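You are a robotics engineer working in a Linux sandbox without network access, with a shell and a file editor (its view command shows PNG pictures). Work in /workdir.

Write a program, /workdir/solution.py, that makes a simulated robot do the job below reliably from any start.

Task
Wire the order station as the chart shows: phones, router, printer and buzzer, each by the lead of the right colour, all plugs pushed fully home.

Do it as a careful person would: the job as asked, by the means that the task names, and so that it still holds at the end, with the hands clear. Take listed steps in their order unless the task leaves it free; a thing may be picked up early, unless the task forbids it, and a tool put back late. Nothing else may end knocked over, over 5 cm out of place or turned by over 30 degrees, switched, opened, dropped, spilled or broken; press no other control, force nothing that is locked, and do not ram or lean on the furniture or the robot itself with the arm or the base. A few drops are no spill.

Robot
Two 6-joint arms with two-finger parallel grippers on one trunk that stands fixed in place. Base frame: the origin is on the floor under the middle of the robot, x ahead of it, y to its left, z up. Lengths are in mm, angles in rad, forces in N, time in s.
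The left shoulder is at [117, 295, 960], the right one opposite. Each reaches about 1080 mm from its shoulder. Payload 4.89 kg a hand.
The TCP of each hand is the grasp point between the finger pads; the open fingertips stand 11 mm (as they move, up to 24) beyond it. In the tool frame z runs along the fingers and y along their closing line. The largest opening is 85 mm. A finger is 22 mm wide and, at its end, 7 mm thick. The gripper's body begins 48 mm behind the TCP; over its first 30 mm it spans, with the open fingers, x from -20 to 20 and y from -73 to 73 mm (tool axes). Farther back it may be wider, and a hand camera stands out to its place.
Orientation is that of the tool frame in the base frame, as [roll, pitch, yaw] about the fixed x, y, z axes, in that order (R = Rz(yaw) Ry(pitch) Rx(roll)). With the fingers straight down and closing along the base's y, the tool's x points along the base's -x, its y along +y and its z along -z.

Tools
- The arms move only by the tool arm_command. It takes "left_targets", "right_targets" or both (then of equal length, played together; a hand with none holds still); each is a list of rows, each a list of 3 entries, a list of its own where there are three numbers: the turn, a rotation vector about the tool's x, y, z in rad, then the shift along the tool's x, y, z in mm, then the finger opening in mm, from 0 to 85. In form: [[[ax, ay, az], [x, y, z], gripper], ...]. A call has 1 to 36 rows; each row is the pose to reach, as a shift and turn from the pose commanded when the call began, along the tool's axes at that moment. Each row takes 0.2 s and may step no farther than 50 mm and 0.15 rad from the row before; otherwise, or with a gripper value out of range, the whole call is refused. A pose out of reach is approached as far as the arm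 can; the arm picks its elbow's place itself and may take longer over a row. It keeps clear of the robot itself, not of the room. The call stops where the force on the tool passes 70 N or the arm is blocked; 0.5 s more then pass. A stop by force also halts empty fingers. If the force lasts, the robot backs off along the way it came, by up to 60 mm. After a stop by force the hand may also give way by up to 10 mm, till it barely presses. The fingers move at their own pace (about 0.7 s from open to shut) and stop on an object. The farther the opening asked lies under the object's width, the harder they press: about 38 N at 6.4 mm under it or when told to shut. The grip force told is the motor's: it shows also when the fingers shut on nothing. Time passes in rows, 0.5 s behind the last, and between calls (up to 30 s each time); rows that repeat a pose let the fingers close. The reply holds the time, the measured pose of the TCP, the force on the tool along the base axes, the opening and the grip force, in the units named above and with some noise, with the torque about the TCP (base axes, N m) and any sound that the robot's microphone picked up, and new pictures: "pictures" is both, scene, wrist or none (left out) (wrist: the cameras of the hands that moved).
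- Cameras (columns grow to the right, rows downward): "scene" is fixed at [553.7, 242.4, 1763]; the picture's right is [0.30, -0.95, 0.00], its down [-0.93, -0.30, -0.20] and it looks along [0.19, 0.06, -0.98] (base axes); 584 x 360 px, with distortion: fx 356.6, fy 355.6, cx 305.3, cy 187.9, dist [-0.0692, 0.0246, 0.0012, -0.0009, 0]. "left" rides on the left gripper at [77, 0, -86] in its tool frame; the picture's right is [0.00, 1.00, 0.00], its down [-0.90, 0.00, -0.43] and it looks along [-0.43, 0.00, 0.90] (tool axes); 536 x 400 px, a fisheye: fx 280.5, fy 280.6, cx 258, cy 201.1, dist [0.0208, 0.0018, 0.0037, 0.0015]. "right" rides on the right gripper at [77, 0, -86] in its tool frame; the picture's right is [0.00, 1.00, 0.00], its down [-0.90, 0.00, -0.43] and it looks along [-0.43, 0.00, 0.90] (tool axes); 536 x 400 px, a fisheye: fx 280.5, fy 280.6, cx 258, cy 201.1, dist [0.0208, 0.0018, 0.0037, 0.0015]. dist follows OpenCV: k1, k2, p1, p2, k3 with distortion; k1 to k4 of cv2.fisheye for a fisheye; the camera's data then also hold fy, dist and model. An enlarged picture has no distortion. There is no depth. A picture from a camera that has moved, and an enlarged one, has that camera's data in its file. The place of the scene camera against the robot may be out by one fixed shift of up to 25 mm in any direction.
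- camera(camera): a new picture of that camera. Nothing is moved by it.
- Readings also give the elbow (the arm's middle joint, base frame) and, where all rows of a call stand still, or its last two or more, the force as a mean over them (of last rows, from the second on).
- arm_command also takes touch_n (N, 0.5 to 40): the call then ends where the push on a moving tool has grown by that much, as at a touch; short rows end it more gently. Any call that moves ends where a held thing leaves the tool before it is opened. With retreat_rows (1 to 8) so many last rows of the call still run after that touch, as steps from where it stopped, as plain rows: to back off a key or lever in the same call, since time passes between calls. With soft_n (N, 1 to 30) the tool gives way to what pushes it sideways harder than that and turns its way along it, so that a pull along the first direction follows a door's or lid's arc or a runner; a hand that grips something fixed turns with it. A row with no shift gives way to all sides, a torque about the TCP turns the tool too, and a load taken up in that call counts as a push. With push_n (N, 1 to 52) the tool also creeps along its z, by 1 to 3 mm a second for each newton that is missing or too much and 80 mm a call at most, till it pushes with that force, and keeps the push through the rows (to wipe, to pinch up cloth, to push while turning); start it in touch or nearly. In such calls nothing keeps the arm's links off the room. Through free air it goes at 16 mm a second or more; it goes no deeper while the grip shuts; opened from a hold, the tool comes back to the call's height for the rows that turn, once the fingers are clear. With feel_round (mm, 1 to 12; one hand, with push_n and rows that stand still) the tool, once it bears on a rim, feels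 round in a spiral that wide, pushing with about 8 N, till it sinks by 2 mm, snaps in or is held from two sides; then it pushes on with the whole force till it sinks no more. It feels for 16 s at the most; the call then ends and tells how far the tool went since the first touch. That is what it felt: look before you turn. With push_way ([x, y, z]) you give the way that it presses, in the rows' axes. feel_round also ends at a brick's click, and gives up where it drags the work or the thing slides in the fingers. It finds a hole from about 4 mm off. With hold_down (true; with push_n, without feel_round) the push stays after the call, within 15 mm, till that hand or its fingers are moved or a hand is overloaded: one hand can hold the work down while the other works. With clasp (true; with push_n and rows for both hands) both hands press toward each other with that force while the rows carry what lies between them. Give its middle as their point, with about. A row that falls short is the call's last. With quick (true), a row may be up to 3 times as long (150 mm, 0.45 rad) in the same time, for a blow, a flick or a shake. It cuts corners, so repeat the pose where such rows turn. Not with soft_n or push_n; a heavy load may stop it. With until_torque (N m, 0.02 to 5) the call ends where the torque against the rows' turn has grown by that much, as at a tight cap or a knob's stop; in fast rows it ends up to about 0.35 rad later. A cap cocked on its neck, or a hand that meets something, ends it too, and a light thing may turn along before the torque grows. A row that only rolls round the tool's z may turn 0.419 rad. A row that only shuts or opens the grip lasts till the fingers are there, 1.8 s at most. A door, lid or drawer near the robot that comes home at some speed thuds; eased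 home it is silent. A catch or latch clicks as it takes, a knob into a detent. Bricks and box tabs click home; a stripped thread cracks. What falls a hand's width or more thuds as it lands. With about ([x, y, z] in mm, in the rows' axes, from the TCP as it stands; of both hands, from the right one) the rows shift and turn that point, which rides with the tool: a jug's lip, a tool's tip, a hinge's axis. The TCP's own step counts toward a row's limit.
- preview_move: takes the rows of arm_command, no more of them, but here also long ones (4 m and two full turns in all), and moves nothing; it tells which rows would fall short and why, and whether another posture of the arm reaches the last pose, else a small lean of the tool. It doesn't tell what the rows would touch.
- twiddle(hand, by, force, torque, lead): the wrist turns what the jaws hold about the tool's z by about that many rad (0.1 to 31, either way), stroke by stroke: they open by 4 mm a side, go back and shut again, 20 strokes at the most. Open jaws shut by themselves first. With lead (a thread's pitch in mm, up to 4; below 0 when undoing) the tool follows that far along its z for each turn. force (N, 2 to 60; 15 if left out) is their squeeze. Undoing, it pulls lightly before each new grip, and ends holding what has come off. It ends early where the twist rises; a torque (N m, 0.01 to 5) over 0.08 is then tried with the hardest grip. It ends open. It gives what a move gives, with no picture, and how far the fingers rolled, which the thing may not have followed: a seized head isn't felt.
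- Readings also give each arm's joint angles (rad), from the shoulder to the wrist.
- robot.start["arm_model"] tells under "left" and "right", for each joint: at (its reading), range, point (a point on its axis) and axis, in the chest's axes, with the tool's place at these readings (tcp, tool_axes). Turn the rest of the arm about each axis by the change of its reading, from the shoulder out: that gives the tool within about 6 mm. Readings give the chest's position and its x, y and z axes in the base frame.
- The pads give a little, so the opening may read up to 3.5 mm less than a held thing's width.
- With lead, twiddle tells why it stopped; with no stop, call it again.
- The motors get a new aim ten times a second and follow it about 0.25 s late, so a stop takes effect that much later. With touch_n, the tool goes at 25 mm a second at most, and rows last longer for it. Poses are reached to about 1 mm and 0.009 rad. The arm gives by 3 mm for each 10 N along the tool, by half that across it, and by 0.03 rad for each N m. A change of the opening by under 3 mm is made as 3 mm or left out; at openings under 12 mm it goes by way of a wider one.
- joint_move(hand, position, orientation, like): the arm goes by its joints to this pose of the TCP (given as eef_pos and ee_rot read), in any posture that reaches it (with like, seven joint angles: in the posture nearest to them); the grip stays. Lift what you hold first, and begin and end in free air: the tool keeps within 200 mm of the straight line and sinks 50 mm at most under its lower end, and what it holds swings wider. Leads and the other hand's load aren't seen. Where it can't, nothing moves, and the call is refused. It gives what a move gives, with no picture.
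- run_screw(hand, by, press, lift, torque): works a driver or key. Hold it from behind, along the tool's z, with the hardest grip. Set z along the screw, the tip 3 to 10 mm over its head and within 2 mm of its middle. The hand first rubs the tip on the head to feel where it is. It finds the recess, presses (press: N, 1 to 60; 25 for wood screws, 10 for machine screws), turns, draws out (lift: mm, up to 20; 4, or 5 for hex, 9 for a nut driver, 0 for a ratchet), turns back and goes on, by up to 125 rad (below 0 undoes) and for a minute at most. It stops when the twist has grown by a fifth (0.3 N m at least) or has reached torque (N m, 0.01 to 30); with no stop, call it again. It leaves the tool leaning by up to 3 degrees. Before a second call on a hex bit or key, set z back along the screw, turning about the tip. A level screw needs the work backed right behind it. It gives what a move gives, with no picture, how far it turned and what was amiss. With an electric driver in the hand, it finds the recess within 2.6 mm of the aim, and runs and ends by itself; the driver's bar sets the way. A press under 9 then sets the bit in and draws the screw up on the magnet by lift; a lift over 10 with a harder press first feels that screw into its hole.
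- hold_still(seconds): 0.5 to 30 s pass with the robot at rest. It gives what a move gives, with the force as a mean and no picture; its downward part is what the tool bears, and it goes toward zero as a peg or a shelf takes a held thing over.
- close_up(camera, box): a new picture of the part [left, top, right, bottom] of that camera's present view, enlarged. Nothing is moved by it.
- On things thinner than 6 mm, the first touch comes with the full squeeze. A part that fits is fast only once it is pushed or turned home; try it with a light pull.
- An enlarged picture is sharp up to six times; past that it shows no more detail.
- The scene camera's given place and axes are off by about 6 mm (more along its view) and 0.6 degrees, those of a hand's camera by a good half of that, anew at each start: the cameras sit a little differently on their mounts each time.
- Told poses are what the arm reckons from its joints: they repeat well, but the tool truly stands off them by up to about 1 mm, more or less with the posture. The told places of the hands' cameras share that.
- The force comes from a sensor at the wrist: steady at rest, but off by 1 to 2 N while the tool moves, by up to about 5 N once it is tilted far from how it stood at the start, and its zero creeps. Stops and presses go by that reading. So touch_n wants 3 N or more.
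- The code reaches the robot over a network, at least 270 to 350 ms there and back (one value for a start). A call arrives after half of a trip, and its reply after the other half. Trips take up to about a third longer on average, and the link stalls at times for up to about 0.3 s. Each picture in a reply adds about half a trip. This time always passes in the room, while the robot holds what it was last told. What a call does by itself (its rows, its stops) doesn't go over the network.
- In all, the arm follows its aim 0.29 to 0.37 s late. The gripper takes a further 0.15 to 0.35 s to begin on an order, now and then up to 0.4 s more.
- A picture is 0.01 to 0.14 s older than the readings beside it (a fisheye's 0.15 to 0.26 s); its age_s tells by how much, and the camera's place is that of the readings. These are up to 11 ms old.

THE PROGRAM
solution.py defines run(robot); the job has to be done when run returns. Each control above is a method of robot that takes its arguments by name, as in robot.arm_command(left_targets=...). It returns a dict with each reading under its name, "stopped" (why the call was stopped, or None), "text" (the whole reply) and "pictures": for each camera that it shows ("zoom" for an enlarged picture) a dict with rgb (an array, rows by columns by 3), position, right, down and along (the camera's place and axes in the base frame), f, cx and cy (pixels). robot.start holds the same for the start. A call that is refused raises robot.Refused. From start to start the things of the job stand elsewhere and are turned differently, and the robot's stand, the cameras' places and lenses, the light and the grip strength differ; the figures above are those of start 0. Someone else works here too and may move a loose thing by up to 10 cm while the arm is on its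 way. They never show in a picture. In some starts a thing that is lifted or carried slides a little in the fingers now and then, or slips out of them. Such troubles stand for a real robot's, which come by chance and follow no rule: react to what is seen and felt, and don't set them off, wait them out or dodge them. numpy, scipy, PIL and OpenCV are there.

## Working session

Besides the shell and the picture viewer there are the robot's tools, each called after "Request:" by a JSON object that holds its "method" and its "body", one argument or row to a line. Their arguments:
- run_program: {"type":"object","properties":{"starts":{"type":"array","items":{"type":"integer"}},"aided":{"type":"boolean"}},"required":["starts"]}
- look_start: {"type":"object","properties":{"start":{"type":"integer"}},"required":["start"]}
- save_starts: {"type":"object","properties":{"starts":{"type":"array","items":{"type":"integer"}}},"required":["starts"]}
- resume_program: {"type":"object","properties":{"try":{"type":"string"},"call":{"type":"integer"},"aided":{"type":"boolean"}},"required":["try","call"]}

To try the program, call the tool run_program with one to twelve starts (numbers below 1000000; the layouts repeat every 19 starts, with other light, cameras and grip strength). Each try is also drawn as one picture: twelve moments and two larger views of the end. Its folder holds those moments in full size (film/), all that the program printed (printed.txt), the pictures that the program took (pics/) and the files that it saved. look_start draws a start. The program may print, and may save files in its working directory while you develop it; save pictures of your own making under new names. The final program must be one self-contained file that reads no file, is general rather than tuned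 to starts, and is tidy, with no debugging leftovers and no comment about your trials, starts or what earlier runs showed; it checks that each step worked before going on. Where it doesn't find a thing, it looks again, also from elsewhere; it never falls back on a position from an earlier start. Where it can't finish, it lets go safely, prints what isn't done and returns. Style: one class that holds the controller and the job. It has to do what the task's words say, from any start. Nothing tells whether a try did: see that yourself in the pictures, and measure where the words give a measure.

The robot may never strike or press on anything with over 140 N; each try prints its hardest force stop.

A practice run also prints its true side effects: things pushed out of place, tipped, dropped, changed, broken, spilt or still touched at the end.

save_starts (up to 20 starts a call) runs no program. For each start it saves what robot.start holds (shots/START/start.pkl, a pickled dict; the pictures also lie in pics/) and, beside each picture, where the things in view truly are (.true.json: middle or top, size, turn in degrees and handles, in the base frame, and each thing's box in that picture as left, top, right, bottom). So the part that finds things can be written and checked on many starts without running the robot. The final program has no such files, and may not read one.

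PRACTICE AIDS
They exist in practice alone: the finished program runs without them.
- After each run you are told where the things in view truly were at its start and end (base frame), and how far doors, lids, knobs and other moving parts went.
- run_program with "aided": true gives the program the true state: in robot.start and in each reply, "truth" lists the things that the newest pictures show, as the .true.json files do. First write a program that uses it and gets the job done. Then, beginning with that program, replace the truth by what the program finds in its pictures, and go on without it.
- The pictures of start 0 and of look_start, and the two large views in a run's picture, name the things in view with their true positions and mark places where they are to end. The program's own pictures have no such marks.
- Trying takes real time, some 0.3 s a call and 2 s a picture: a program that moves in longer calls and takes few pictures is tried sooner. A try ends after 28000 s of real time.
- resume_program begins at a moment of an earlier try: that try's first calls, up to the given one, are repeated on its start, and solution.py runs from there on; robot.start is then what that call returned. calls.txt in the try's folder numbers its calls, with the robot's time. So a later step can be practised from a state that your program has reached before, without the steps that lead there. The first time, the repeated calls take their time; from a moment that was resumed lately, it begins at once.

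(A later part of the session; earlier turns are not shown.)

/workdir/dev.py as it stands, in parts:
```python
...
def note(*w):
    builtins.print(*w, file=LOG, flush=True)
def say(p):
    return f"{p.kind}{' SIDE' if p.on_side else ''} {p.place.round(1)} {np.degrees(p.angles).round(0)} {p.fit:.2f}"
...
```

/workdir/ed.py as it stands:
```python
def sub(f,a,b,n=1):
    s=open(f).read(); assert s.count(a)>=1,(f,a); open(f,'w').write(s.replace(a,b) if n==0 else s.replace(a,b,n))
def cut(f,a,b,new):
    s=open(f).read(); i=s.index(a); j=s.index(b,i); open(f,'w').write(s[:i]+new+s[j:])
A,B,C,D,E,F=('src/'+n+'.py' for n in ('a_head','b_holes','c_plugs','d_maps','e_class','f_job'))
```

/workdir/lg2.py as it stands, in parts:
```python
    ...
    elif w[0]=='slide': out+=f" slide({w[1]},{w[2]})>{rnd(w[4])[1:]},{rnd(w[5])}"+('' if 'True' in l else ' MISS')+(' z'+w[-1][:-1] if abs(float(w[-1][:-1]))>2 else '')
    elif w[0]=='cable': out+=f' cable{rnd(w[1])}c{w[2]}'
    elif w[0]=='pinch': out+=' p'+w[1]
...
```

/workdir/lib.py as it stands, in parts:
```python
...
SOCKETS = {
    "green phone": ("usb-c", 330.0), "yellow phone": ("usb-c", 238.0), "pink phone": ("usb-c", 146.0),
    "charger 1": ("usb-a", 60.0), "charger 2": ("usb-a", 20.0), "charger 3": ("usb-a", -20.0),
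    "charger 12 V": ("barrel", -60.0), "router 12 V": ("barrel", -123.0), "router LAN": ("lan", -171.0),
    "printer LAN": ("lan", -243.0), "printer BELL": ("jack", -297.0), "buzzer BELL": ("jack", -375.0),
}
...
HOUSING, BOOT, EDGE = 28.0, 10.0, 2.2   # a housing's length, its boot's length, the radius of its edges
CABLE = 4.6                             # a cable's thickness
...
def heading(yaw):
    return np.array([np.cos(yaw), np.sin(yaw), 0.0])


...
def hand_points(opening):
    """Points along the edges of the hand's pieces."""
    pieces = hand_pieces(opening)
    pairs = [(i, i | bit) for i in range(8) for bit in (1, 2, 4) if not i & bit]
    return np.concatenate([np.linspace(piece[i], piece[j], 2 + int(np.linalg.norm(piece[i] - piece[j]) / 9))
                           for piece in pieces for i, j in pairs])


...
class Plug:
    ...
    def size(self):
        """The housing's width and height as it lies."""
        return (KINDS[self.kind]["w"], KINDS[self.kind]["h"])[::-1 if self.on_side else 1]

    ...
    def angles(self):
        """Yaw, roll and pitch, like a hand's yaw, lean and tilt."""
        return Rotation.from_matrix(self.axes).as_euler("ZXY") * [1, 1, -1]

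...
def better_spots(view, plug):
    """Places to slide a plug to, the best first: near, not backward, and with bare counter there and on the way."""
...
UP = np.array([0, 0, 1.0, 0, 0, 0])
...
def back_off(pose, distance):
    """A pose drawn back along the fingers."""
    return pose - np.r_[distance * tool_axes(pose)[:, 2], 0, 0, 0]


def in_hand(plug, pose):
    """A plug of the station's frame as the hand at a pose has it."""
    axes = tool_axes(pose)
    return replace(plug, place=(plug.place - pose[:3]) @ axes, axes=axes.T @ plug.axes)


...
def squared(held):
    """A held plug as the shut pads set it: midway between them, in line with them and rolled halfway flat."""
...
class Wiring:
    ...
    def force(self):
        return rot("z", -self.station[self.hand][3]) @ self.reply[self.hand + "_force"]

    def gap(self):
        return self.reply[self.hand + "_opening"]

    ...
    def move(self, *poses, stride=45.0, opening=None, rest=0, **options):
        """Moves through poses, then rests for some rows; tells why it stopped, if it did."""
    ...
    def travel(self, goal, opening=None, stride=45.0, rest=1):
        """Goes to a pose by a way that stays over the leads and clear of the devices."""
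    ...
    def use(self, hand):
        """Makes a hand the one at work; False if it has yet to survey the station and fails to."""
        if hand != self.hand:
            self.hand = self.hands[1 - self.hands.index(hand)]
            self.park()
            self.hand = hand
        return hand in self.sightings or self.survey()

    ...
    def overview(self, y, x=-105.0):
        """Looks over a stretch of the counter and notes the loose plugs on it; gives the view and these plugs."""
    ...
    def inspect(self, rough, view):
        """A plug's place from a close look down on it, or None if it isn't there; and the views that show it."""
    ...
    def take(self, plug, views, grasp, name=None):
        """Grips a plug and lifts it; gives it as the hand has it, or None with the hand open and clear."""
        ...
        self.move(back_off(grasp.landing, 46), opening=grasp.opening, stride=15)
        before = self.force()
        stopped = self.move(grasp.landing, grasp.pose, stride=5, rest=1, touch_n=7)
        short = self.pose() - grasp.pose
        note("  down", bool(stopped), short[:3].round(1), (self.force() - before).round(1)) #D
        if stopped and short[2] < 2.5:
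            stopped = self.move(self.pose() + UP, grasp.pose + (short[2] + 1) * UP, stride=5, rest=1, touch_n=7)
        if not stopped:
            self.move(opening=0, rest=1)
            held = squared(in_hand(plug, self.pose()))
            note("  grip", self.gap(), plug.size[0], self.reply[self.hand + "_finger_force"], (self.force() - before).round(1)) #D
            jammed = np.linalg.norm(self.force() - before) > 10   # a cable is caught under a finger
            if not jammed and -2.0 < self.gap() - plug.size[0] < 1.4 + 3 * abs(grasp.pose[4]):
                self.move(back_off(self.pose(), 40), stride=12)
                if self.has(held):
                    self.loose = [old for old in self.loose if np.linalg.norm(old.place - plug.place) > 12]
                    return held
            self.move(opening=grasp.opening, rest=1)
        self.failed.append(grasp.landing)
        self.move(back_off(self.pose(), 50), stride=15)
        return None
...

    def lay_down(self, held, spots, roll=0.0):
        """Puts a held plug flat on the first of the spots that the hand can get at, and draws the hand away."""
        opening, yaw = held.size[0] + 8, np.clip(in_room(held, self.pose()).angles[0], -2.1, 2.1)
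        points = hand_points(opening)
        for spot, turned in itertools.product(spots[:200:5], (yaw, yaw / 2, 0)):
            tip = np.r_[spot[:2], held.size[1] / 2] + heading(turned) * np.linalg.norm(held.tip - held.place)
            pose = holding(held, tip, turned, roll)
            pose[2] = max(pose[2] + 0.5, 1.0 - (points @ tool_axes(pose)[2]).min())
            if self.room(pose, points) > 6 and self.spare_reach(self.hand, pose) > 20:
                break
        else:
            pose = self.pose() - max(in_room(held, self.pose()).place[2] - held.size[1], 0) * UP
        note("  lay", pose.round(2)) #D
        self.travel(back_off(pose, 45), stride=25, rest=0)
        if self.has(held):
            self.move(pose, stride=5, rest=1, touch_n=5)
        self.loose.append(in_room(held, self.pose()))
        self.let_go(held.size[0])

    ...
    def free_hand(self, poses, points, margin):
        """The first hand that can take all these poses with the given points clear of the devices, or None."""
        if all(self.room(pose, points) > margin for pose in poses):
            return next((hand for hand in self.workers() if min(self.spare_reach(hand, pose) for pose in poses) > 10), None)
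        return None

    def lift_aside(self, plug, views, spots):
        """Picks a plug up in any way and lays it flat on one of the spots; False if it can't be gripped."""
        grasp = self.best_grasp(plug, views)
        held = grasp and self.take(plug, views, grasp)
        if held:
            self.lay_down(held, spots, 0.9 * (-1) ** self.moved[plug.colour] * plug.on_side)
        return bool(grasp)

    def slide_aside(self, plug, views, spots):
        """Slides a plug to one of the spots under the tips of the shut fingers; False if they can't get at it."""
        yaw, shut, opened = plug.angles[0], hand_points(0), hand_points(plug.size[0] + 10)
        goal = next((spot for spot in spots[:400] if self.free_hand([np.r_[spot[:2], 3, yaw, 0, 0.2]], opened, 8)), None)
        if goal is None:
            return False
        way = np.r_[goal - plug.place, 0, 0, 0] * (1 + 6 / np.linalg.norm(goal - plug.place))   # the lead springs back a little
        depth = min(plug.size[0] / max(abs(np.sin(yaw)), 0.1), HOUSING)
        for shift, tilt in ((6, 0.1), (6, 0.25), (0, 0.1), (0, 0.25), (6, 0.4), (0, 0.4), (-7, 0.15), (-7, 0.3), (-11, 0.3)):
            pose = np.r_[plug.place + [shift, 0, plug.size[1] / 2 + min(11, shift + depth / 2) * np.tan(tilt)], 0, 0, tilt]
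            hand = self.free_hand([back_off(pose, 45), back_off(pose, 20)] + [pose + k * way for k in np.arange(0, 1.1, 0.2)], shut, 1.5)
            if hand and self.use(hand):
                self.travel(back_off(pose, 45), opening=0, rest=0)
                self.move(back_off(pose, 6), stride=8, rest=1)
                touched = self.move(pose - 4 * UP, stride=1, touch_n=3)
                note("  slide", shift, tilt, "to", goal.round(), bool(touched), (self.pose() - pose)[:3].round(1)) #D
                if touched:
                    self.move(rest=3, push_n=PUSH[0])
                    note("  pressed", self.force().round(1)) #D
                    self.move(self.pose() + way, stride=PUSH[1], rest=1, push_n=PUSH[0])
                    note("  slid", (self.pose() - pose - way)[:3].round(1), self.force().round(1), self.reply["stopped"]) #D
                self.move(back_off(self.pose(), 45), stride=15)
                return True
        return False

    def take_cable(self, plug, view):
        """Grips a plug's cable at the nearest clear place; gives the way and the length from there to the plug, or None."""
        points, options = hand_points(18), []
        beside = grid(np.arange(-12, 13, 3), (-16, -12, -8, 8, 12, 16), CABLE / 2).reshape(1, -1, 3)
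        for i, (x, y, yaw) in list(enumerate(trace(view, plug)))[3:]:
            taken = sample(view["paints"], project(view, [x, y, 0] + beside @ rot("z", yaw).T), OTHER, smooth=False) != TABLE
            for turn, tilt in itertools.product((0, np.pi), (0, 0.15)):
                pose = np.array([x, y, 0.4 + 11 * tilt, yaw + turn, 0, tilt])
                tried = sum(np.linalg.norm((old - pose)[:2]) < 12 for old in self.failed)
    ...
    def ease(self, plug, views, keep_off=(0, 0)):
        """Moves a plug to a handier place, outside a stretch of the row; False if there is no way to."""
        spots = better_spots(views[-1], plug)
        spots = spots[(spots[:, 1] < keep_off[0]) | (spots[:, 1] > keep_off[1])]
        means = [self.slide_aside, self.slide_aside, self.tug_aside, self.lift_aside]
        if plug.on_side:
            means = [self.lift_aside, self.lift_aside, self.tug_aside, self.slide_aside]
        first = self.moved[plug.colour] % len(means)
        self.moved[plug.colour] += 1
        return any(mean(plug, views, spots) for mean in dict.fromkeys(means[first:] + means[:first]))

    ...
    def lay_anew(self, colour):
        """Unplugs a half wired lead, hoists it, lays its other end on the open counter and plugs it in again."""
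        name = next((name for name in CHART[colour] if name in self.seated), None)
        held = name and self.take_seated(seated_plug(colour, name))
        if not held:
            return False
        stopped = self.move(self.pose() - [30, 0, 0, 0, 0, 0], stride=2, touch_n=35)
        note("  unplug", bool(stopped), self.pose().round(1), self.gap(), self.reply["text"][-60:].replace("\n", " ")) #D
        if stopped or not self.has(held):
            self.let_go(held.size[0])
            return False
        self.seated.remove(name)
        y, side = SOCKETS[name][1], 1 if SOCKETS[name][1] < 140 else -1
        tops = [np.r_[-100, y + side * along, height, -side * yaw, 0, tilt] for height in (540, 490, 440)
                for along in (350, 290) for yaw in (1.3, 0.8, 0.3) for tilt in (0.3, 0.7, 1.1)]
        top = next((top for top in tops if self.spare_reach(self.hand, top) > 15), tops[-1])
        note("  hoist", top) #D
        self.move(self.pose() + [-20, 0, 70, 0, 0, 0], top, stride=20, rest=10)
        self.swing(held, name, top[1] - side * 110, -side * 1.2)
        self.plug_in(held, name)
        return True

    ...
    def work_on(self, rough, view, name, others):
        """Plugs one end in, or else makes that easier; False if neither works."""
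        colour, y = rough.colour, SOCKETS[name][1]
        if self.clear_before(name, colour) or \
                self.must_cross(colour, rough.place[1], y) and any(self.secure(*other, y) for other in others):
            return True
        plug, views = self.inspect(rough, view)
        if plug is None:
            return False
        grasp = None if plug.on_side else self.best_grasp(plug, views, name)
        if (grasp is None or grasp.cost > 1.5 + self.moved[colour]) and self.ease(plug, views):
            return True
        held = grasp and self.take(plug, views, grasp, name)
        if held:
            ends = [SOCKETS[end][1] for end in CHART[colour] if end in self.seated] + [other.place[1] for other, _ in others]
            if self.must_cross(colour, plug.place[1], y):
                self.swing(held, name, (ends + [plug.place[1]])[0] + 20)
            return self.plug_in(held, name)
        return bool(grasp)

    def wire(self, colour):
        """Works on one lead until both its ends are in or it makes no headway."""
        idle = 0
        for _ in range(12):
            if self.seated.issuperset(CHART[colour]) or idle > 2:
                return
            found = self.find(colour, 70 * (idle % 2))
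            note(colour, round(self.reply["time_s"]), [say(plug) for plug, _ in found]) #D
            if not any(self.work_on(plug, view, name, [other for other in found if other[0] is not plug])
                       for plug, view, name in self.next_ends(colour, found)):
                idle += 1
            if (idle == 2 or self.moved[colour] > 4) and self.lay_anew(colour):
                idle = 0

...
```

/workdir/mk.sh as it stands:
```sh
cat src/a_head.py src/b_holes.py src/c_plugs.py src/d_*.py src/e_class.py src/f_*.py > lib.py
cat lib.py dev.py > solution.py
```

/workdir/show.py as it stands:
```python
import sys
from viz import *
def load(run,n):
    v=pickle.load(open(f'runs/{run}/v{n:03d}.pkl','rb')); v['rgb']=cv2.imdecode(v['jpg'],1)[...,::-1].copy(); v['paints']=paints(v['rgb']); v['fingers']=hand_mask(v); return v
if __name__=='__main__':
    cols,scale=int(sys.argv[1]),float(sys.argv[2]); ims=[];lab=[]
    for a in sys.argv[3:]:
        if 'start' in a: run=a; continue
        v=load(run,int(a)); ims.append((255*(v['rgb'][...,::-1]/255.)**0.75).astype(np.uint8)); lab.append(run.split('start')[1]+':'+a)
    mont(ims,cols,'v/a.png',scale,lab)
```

View /workdir/v/a.png

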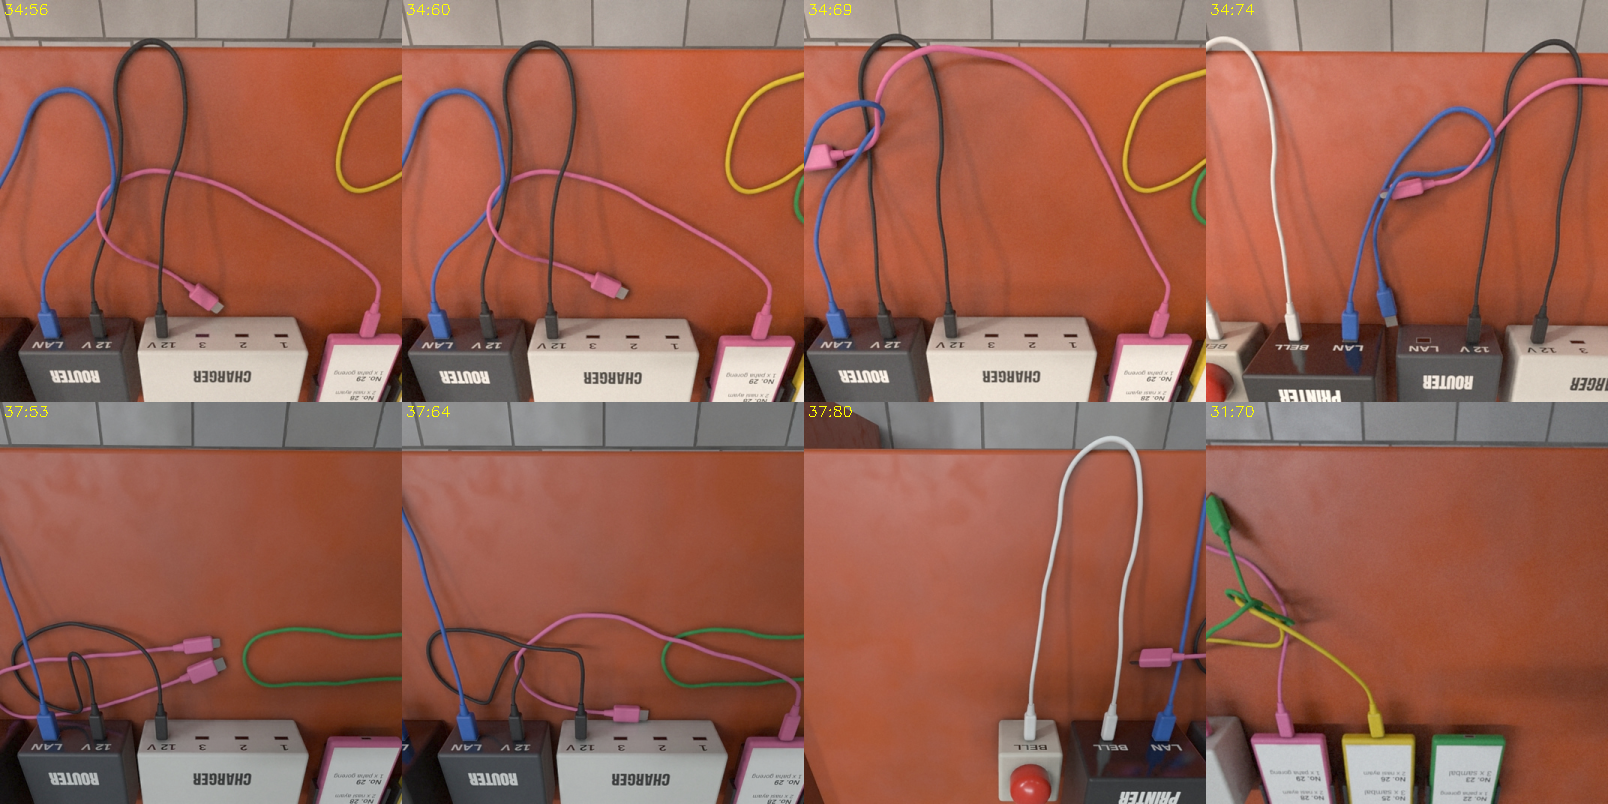

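```bash
cd /workdir && cat > p1.py <<'EOF'
from ed import *
cut(F,'    def slide_aside','    def take_cable','''    def handy(self, plug, spots):
        """Those of the spots at which a hand could take the plug as it is turned now."""
        points = hand_points(plug.size[0] + 10)
        return (spot for spot in spots if self.free_hand([np.r_[spot[:2], 3, plug.angles[0], 0, 0.2]], points, 8))

    def reach_down(self, pose, way):
        """Brings the shut fingertips over a pose from which they can go along a way; False if no hand can."""
        poses = [back_off(pose, 45), back_off(pose, 20)] + [pose + k * way for k in np.linspace(0, 1, 6)]
        hand = self.free_hand(poses, hand_points(0), 1.5)
        if hand is None or not self.use(hand):
            return False
        self.travel(back_off(pose, 45), opening=0, rest=0)
        self.move(back_off(pose, 10), stride=8, rest=1)
        return True

    def push_aside(self, plug, views, spots):
        """Pushes a plug sideways to one of the spots with the shut fingertips; False if they can't get beside it."""
        ahead, left = heading(plug.angles[0]), heading(plug.angles[0] + np.pi / 2)
        across = (spots - plug.place) @ left / np.linalg.norm(spots - plug.place, axis=1)
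        for side in dict.fromkeys(np.sign(across[abs(across) > 0.8])):
            normal = -side * left
            for goal in itertools.islice(self.handy(plug, spots[side * across > 0.8][:120]), 1):
                for tilt, shift in itertools.product((0.05, 0.25, 0.4) if normal[0] > -0.3 else (0.05,), (-4, -11, 4)):
                    play = 3 + 8 * tilt * max(normal[0], 0)
                    start = plug.place + shift * ahead + normal * (plug.size[0] / 2 + abs(normal) @ [11, 7.5, 0] + play)
                    pose = np.r_[start[:2], CABLE + 0.4 + 11 * np.sin(tilt), 0, 0, tilt]
                    way = np.r_[goal - plug.place - (play + 5) * normal, 0, 0, 0]   # the lead springs back a little
                    if self.reach_down(pose, way):
                        self.move(pose, stride=2, rest=1, touch_n=4)
                        note("  push", shift, tilt, "to", goal.round(), bool(self.reply["stopped"]), (self.pose() - pose)[:3].round(1)) #D
                        self.move(self.pose() + way + UP * bool(self.reply["stopped"]), stride=4, rest=1, touch_n=7)
                        note("  pushed", (self.pose() - pose - way)[:3].round(1), self.force().round(1), bool(self.reply["stopped"])) #D
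                        self.move(self.pose() + np.r_[3 * normal, 0, 0, 0], back_off(self.pose(), 45), stride=15)
                        return True
        return False

    def slide_aside(self, plug, views, spots):
        """Slides a plug toward one of the spots under the shut fingertips; False if they can't get at it."""
        depth = min(plug.size[0] / max(abs(np.sin(plug.angles[0])), 0.1), HOUSING)
        for goal in itertools.islice(self.handy(plug, spots[:400]), 1):
            way = np.r_[goal - plug.place, 0, 0, 0] * min(1.2, 35 / np.linalg.norm(goal - plug.place))
            for shift, tilt in ((6, 0.1), (6, 0.25), (0, 0.1), (0, 0.25), (6, 0.4), (0, 0.4), (-7, 0.15), (-7, 0.3), (-11, 0.3)):
                pose = np.r_[plug.place + [shift, 0, plug.size[1] / 2 + min(11, shift + depth / 2) * np.tan(tilt)], 0, 0, tilt]
                if self.reach_down(pose, way):
                    touched = self.move(pose - 4 * UP, stride=1, touch_n=3)
                    note("  slide", shift, tilt, "to", goal.round(), bool(touched), (self.pose() - pose)[:3].round(1)) #D
                    if touched:
                        self.move(rest=3, push_n=PUSH[0])
                        self.move(self.pose() + way, stride=PUSH[1], rest=1, push_n=PUSH[0])
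                        note("  slid", way[:2].round(), (self.pose() - pose - way)[:3].round(1), self.force().round(1), self.reply["stopped"]) #D
                    self.move(back_off(self.pose(), 45), stride=15)
                    return True
        return False

''')
EOF
python3 p1.py && cat > e4.py <<'EOF'
PUSH=[5,4]
def experiment(w):
    for colour,y,trials in (('pink',40,((5,1.5),'p',(5,1.5))),('green',350,('p',(5,1.5),'p')),('blue',-280,((5,1.5),(7,1.5),'p')),('black',40,('p',(5,1.5)))):
        view,plugs=w.overview(y)
        rough=max((p for p in plugs if p.colour==colour),key=lambda p:p.place[0])
        for t in trials:
            plug,views=w.inspect(rough,view)
            if t=='p': ok=w.push_aside(plug,views,better_spots(view,plug))
            else:
                PUSH[:]=t
                ok=w.slide_aside(plug,views,better_spots(view,plug))
            view,plugs=w.overview(y)
            rough=min((p for p in plugs if p.colour==colour and p.kind==plug.kind),key=lambda p:np.linalg.norm(p.place-plug.place-[-5,10,0]))
            note('RESULT',t,ok,say(plug),'->',say(rough))
EOF
python3 res.py e4.py 009_start4 17
```

```text
009_start4 call 47 time 103.0
```

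Request:
{"method": "resume_program", "body": {
  "try": "009_start4",
  "call": 47
}}

```text
start 4: the program ran to its end; ended at 389 s after 114 calls; force stops 0; side effects: none; picture: runs/017_start4/film.png
truly, at the start (base frame, mm): green lead middle [850.0, 502.0, 742.0]; green plug middle [811.0, 627.0, 745.0], turned 40.0 degrees; green plug middle [777.0, 598.0, 744.0], turned 40.0 degrees; yellow lead middle [646.0, 400.0, 740.0]; yellow plug middle [726.0, 502.0, 745.0], turned -28.0 degrees; yellow plug middle [686.0, 521.0, 744.0], turned -28.0 degrees; pink lead middle [791.0, 153.0, 742.0]; pink plug middle [830.0, 276.0, 745.0], turned -8.0 degrees; pink plug middle [786.0, 281.0, 744.0], turned -8.0 degrees; black lead middle [678.0, 179.0, 742.0]; black plug middle [746.0, 289.0, 746.0], turned -22.0 degrees; black plug middle [705.0, 305.0, 746.0], turned -22.0 degrees; blue lead middle [755.0, -158.0, 742.0]; blue plug middle [821.0, -46.0, 746.0], turned -22.0 degrees; blue plug middle [780.0, -29.0, 746.0], turned -22.0 degrees; white lead middle [685.0, -146.0, 742.0]
truly, at the end (base frame, mm): green lead middle [846.0, 507.0, 742.0]; green plug middle [811.0, 643.0, 745.0], turned 25.0 degrees; green plug middle [777.0, 598.0, 744.0], turned 40.0 degrees; yellow lead middle [646.0, 400.0, 740.0]; yellow plug middle [726.0, 502.0, 745.0], turned -28.0 degrees; yellow plug middle [686.0, 521.0, 744.0], turned -28.0 degrees; pink lead middle [803.0, 184.0, 742.0]; pink plug middle [795.0, 327.0, 745.0], turned 11.0 degrees; pink plug middle [775.0, 285.0, 744.0], turned -8.0 degrees; black lead middle [688.0, 186.0, 742.0]; black plug middle [748.0, 309.0, 746.0], turned -14.0 degrees; black plug middle [705.0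, 305.0, 746.0], turned -22.0 degrees; blue lead middle [763.0, -139.0, 742.0]; blue plug middle [774.0, -4.0, 746.0], turned 7.0 degrees; blue plug middle [757.0, -18.0, 746.0], turned -7.0 degrees; white lead middle [698.0, -158.0, 750.0]
```

```bash
cd /workdir && grep -v seen runs/017_start4/log.txt | cut -c1-220
```

```text
  slide 6 0.1 to [-80.  97.   5.] True [ 0.1  0.2 -0. ]
  slid [-20.  29.] [ 1.5 -0.8 -0.8] [-0.  -2.5  5.2] None
[3]RESULT (5, 1.5) True usb-a [-34.6  31.7   4.8] [82.  0.  2.] 0.96 -> usb-a [-43.6  51.5   4.7] [84. -1.  2.] 0.84
  push -4 0.05 to [-88.  92.   5.] False [-0.1  0.7 -0.1]
  pushed [0.1 1.5 0.4] [ 0.1  0.6 -0.7] False
[5]RESULT p True usb-a [-43.4  52.    4.7] [84.  0.  2.] 0.95 -> usb-a [-72.3  48.9   4.9] [102.   1.   0.] 0.74
  slide 6 0.1 to [-72.  89.   5.] True [-0.4  0.2  0.1]
  slid [ 0. 35.] [ 2.1 -1.  -0. ] [-0.4 -2.1  4.8] None
[7]RESULT (5, 1.5) True usb-a [-71.9  49.3   4.9] [102.   1.   1.] 0.92 -> usb-a [-69.4  81.9   4.6] [102.  -2.   2.] 0.82
  push -4 0.05 to [-49. 403.   5.] False [-0.5  1.   0.5]
  pushed [-0.8  2.1  0.7] [-0.7 -1.2 -0.1] False
[10]RESULT p True usb-a [-54.1 383.2   4.8] [130.  -1.   1.] 0.95 -> usb-a [-38.3 392.    4.9] [116.  -0.   0.] 0.78
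  slide 6 0.1 to [-68. 392.   5.] True [-0.4 -0.4  0.2]
  slid [-35.   0.] [ 1.6  0.5 -0. ] [ 1.9 -0.2  5.1] None
[12]RESULT (5, 1.5) True usb-a [-37.7 392.4   4.9] [116.  -1.   1.] 0.95 -> usb-a [-72.2 392.2   4.8] [119.  -3.   0.] 0.82
  push -4 0.05 to [-62. 407.   5.] False [-0.3  0.6  0.7]
  pushed [-0.3  1.4  0.7] [-0.8  0.7  0.2] False
[14]RESULT p True usb-a [-71.7 392.3   4.8] [119.  -1.   1.] 0.96 -> usb-a [-53.4 399.    4.8] [115.  -1.   0.] 0.78
  slide 6 0.1 to [ -74. -212.    6.] True [-0.1  0.2  0.3]
  slid [-12.  33.] [-0.2 -0.9 -0.5] [-1.2 -2.4  5.3] None
[17]RESULT (5, 1.5) True lan [ -43.9 -292.4    5.5] [68. -3.  1.] 0.90 -> lan [ -47.5 -271.8    5.8] [71. -3.  0.] 0.87
  slide 6 0.1 to [ -72. -211.    6.] True [-0.4 -0.2  0.2]
  slid [-13.  32.] [ 1.5 -3.  -0.1] [ 0.4 -4.2  8.4] None
[19]RESULT (7, 1.5) True lan [ -47.2 -271.2    5.6] [71. -2.  1.] 0.90 -> lan [ -53.4 -249.3    5.8] [72. -3. -1.] 0.90
  push -4 0.25 to [ -88. -219.    6.] False [ 0.2 -0.5  0.5]
  pushed [ 0.2 -1.1  0.7] [-0.6  0.4  0.2] False
[21]RESULT p True lan [ -52.9 -248.7    5.6] [73. -2.  1.] 0.90 -> lan [ -91.  -251.5    5.7] [96. -3.  0.] 0.66
  push -4 0.05 to [-128.   59.    6.] True [-0.3  0.5  3.1]
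  pushed [0.3 0.5 5.4] [ 0.6 -1.6  3.5] False
[24]RESULT p True barrel [-118.4   43.7    5.6] [68. -4.  2.] 0.91 -> barrel [-135.5   52.     5.8] [78. -6.  1.] 0.78
  slide 6 0.1 to [-120.   62.    6.] True [-0.6 -0.6  0. ]
  slid [18. 12.] [ 0.1 -0.3 -0.1] [-3.1 -1.4  3.2] None
[26]RESULT (5, 1.5) True barrel [-135.4   52.5    5.7] [78. -3.  1.] 0.91 -> barrel [-159.4   59.7    5.9] [68. -6.  0.] 0.72
END ['charger 1', 'charger 12 V', 'charger 2', 'charger 3', 'green phone', 'pink phone', 'printer BELL', 'printer LAN', 'router 12 V', 'router LAN', 'yellow phone'] 388.1 real 394
```

```bash
cd /workdir && python3 show.py 4 0.75 015_start31 51 56 60 65 70 71 81 88
```

```text
(no output)
```

View /workdir/v/a.png

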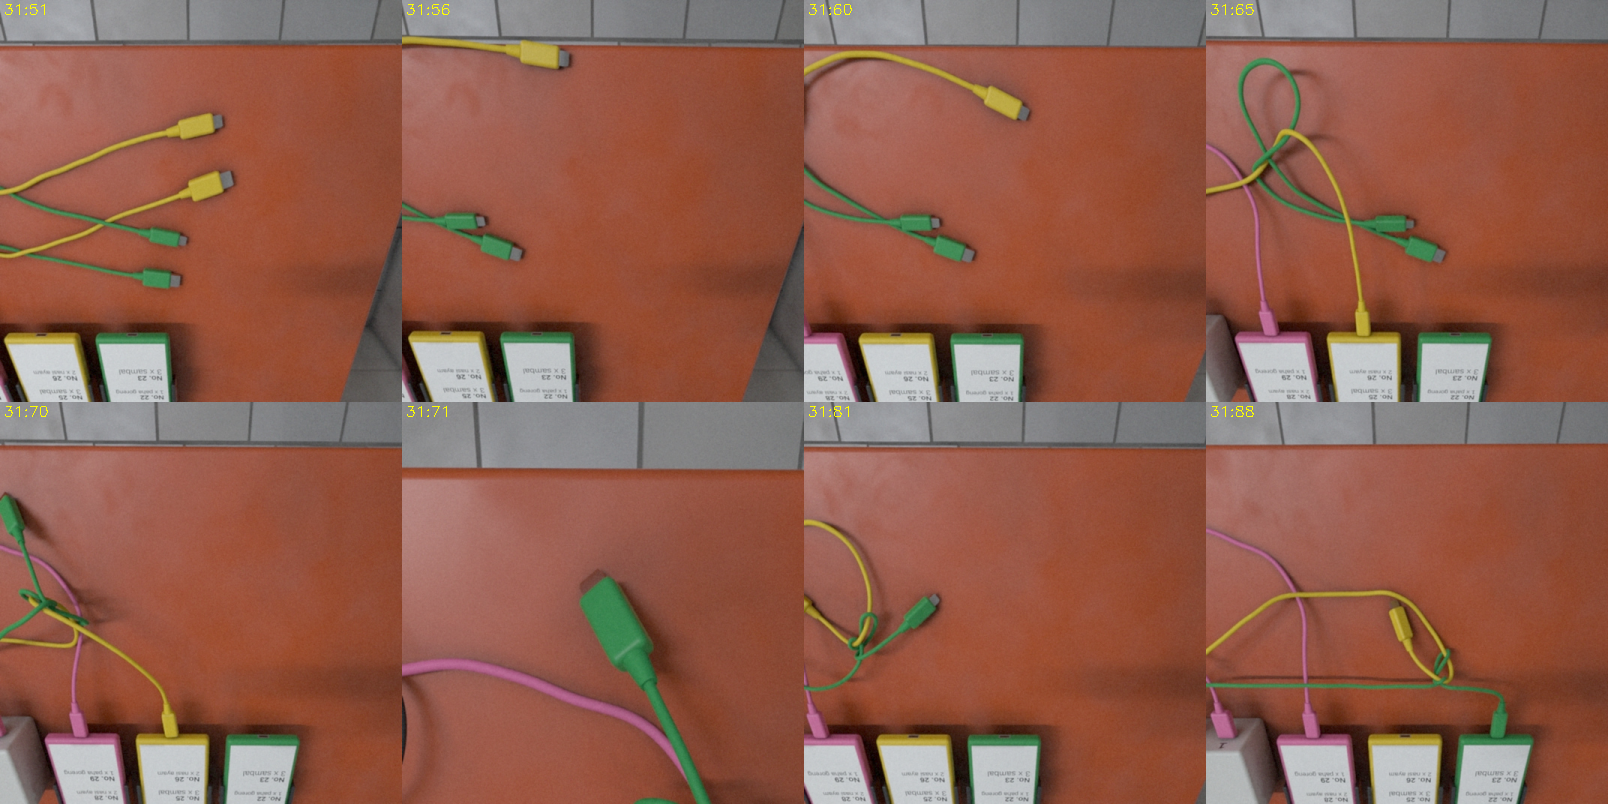

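```bash
cd /workdir && cat > p1.py <<'EOF'
from ed import *
sub(F,'''                        self.move(rest=3, push_n=PUSH[0])
                        self.move(self.pose() + way, stride=PUSH[1], rest=1, push_n=PUSH[0])
''','''                        self.move(rest=3, push_n=5)
                        self.move(self.pose() + way, stride=1.3, rest=1, push_n=5)   # any faster, and the fingers slip off
''')
sub(F,'min(1.2, 35 / np.linalg.norm(goal - plug.place))','min(1.3, 40 / np.linalg.norm(goal - plug.place))')
sub(F,'''        means = [self.slide_aside, self.slide_aside, self.tug_aside, self.lift_aside]
        if plug.on_side:
            means = [self.lift_aside, self.lift_aside, self.tug_aside, self.slide_aside]
''','''        means = [self.slide_aside, self.push_aside, self.slide_aside, self.lift_aside, self.tug_aside]
        if plug.on_side:
            means = [self.lift_aside, self.push_aside, self.lift_aside, self.tug_aside, self.slide_aside]
''')
sub(F,'grasp.cost > 1.5 + self.moved[colour]','grasp.cost > 2.5 + self.moved[colour]')
sub(F,'(idle == 2 or self.moved[colour] > 4)','(idle == 2 or self.moved[colour] > 5)')
sub(F,'for _ in range(12):\n            if self.seated','for _ in range(14):\n            if self.seated')
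sub(F,'1 if SOCKETS[name][1] < 140 else -1','1 if SOCKETS[name][1] < 200 else -1')
sub(F,'''            self.move(opening=0, rest=1)
            held = squared(in_hand(plug, self.pose()))
            note("  grip"''','''            self.move(opening=0, rest=1)
            if abs(self.gap() - plug.size[1]) < min(0.8, abs(self.gap() - plug.size[0])):
                plug = replace(plug, on_side=not plug.on_side)   # the gap tells best which side is up
            held = squared(in_hand(plug, self.pose()))
            note("  grip"''')
sub(F,'''        if held:
            self.lay_down(held, spots, 0.9 * (-1) ** self.moved[plug.colour] * plug.on_side)
''','''        if held:
            self.lay_down(held, spots)
''')
sub(F,'''    def lay_down(self, held, spots, roll=0.0):
        """Puts a held plug flat on the first of the spots that the hand can get at, and draws the hand away."""
''','''    def lay_down(self, held, spots):
        """Puts a held plug flat on the first of the spots that the hand can get at, and draws the hand away."""
        roll = 0.9 * (-1) ** (self.moved[held.colour] // 2) * held.on_side   # far enough for it to tip over
''')
sub(F,'''        held = grasp and self.take(plug, views, grasp, name)
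        if held:
''','''        held = grasp and self.take(plug, views, grasp, name)
        if held and held.on_side:
            self.moved[colour] += 1
            self.lay_down(held, better_spots(view, plug))
        elif held:
''')
EOF
python3 p1.py && sed -i "s/    elif w\[0\]=='cable'/    elif w[0]=='push': out+=f\" push({w[1]},{w[2]})>{rnd(w[4])[1:]},{rnd(w[5])}\"+(' z'+w[-1][:-1] if 'True' in l else '')\n    elif w[0]=='pushed' and 'True' in l: out+=' pushstop'\n    elif w[0]=='cable'/" lg2.py && sh mk.sh && python3 -c "import solution"
```

```text
(no output)
```

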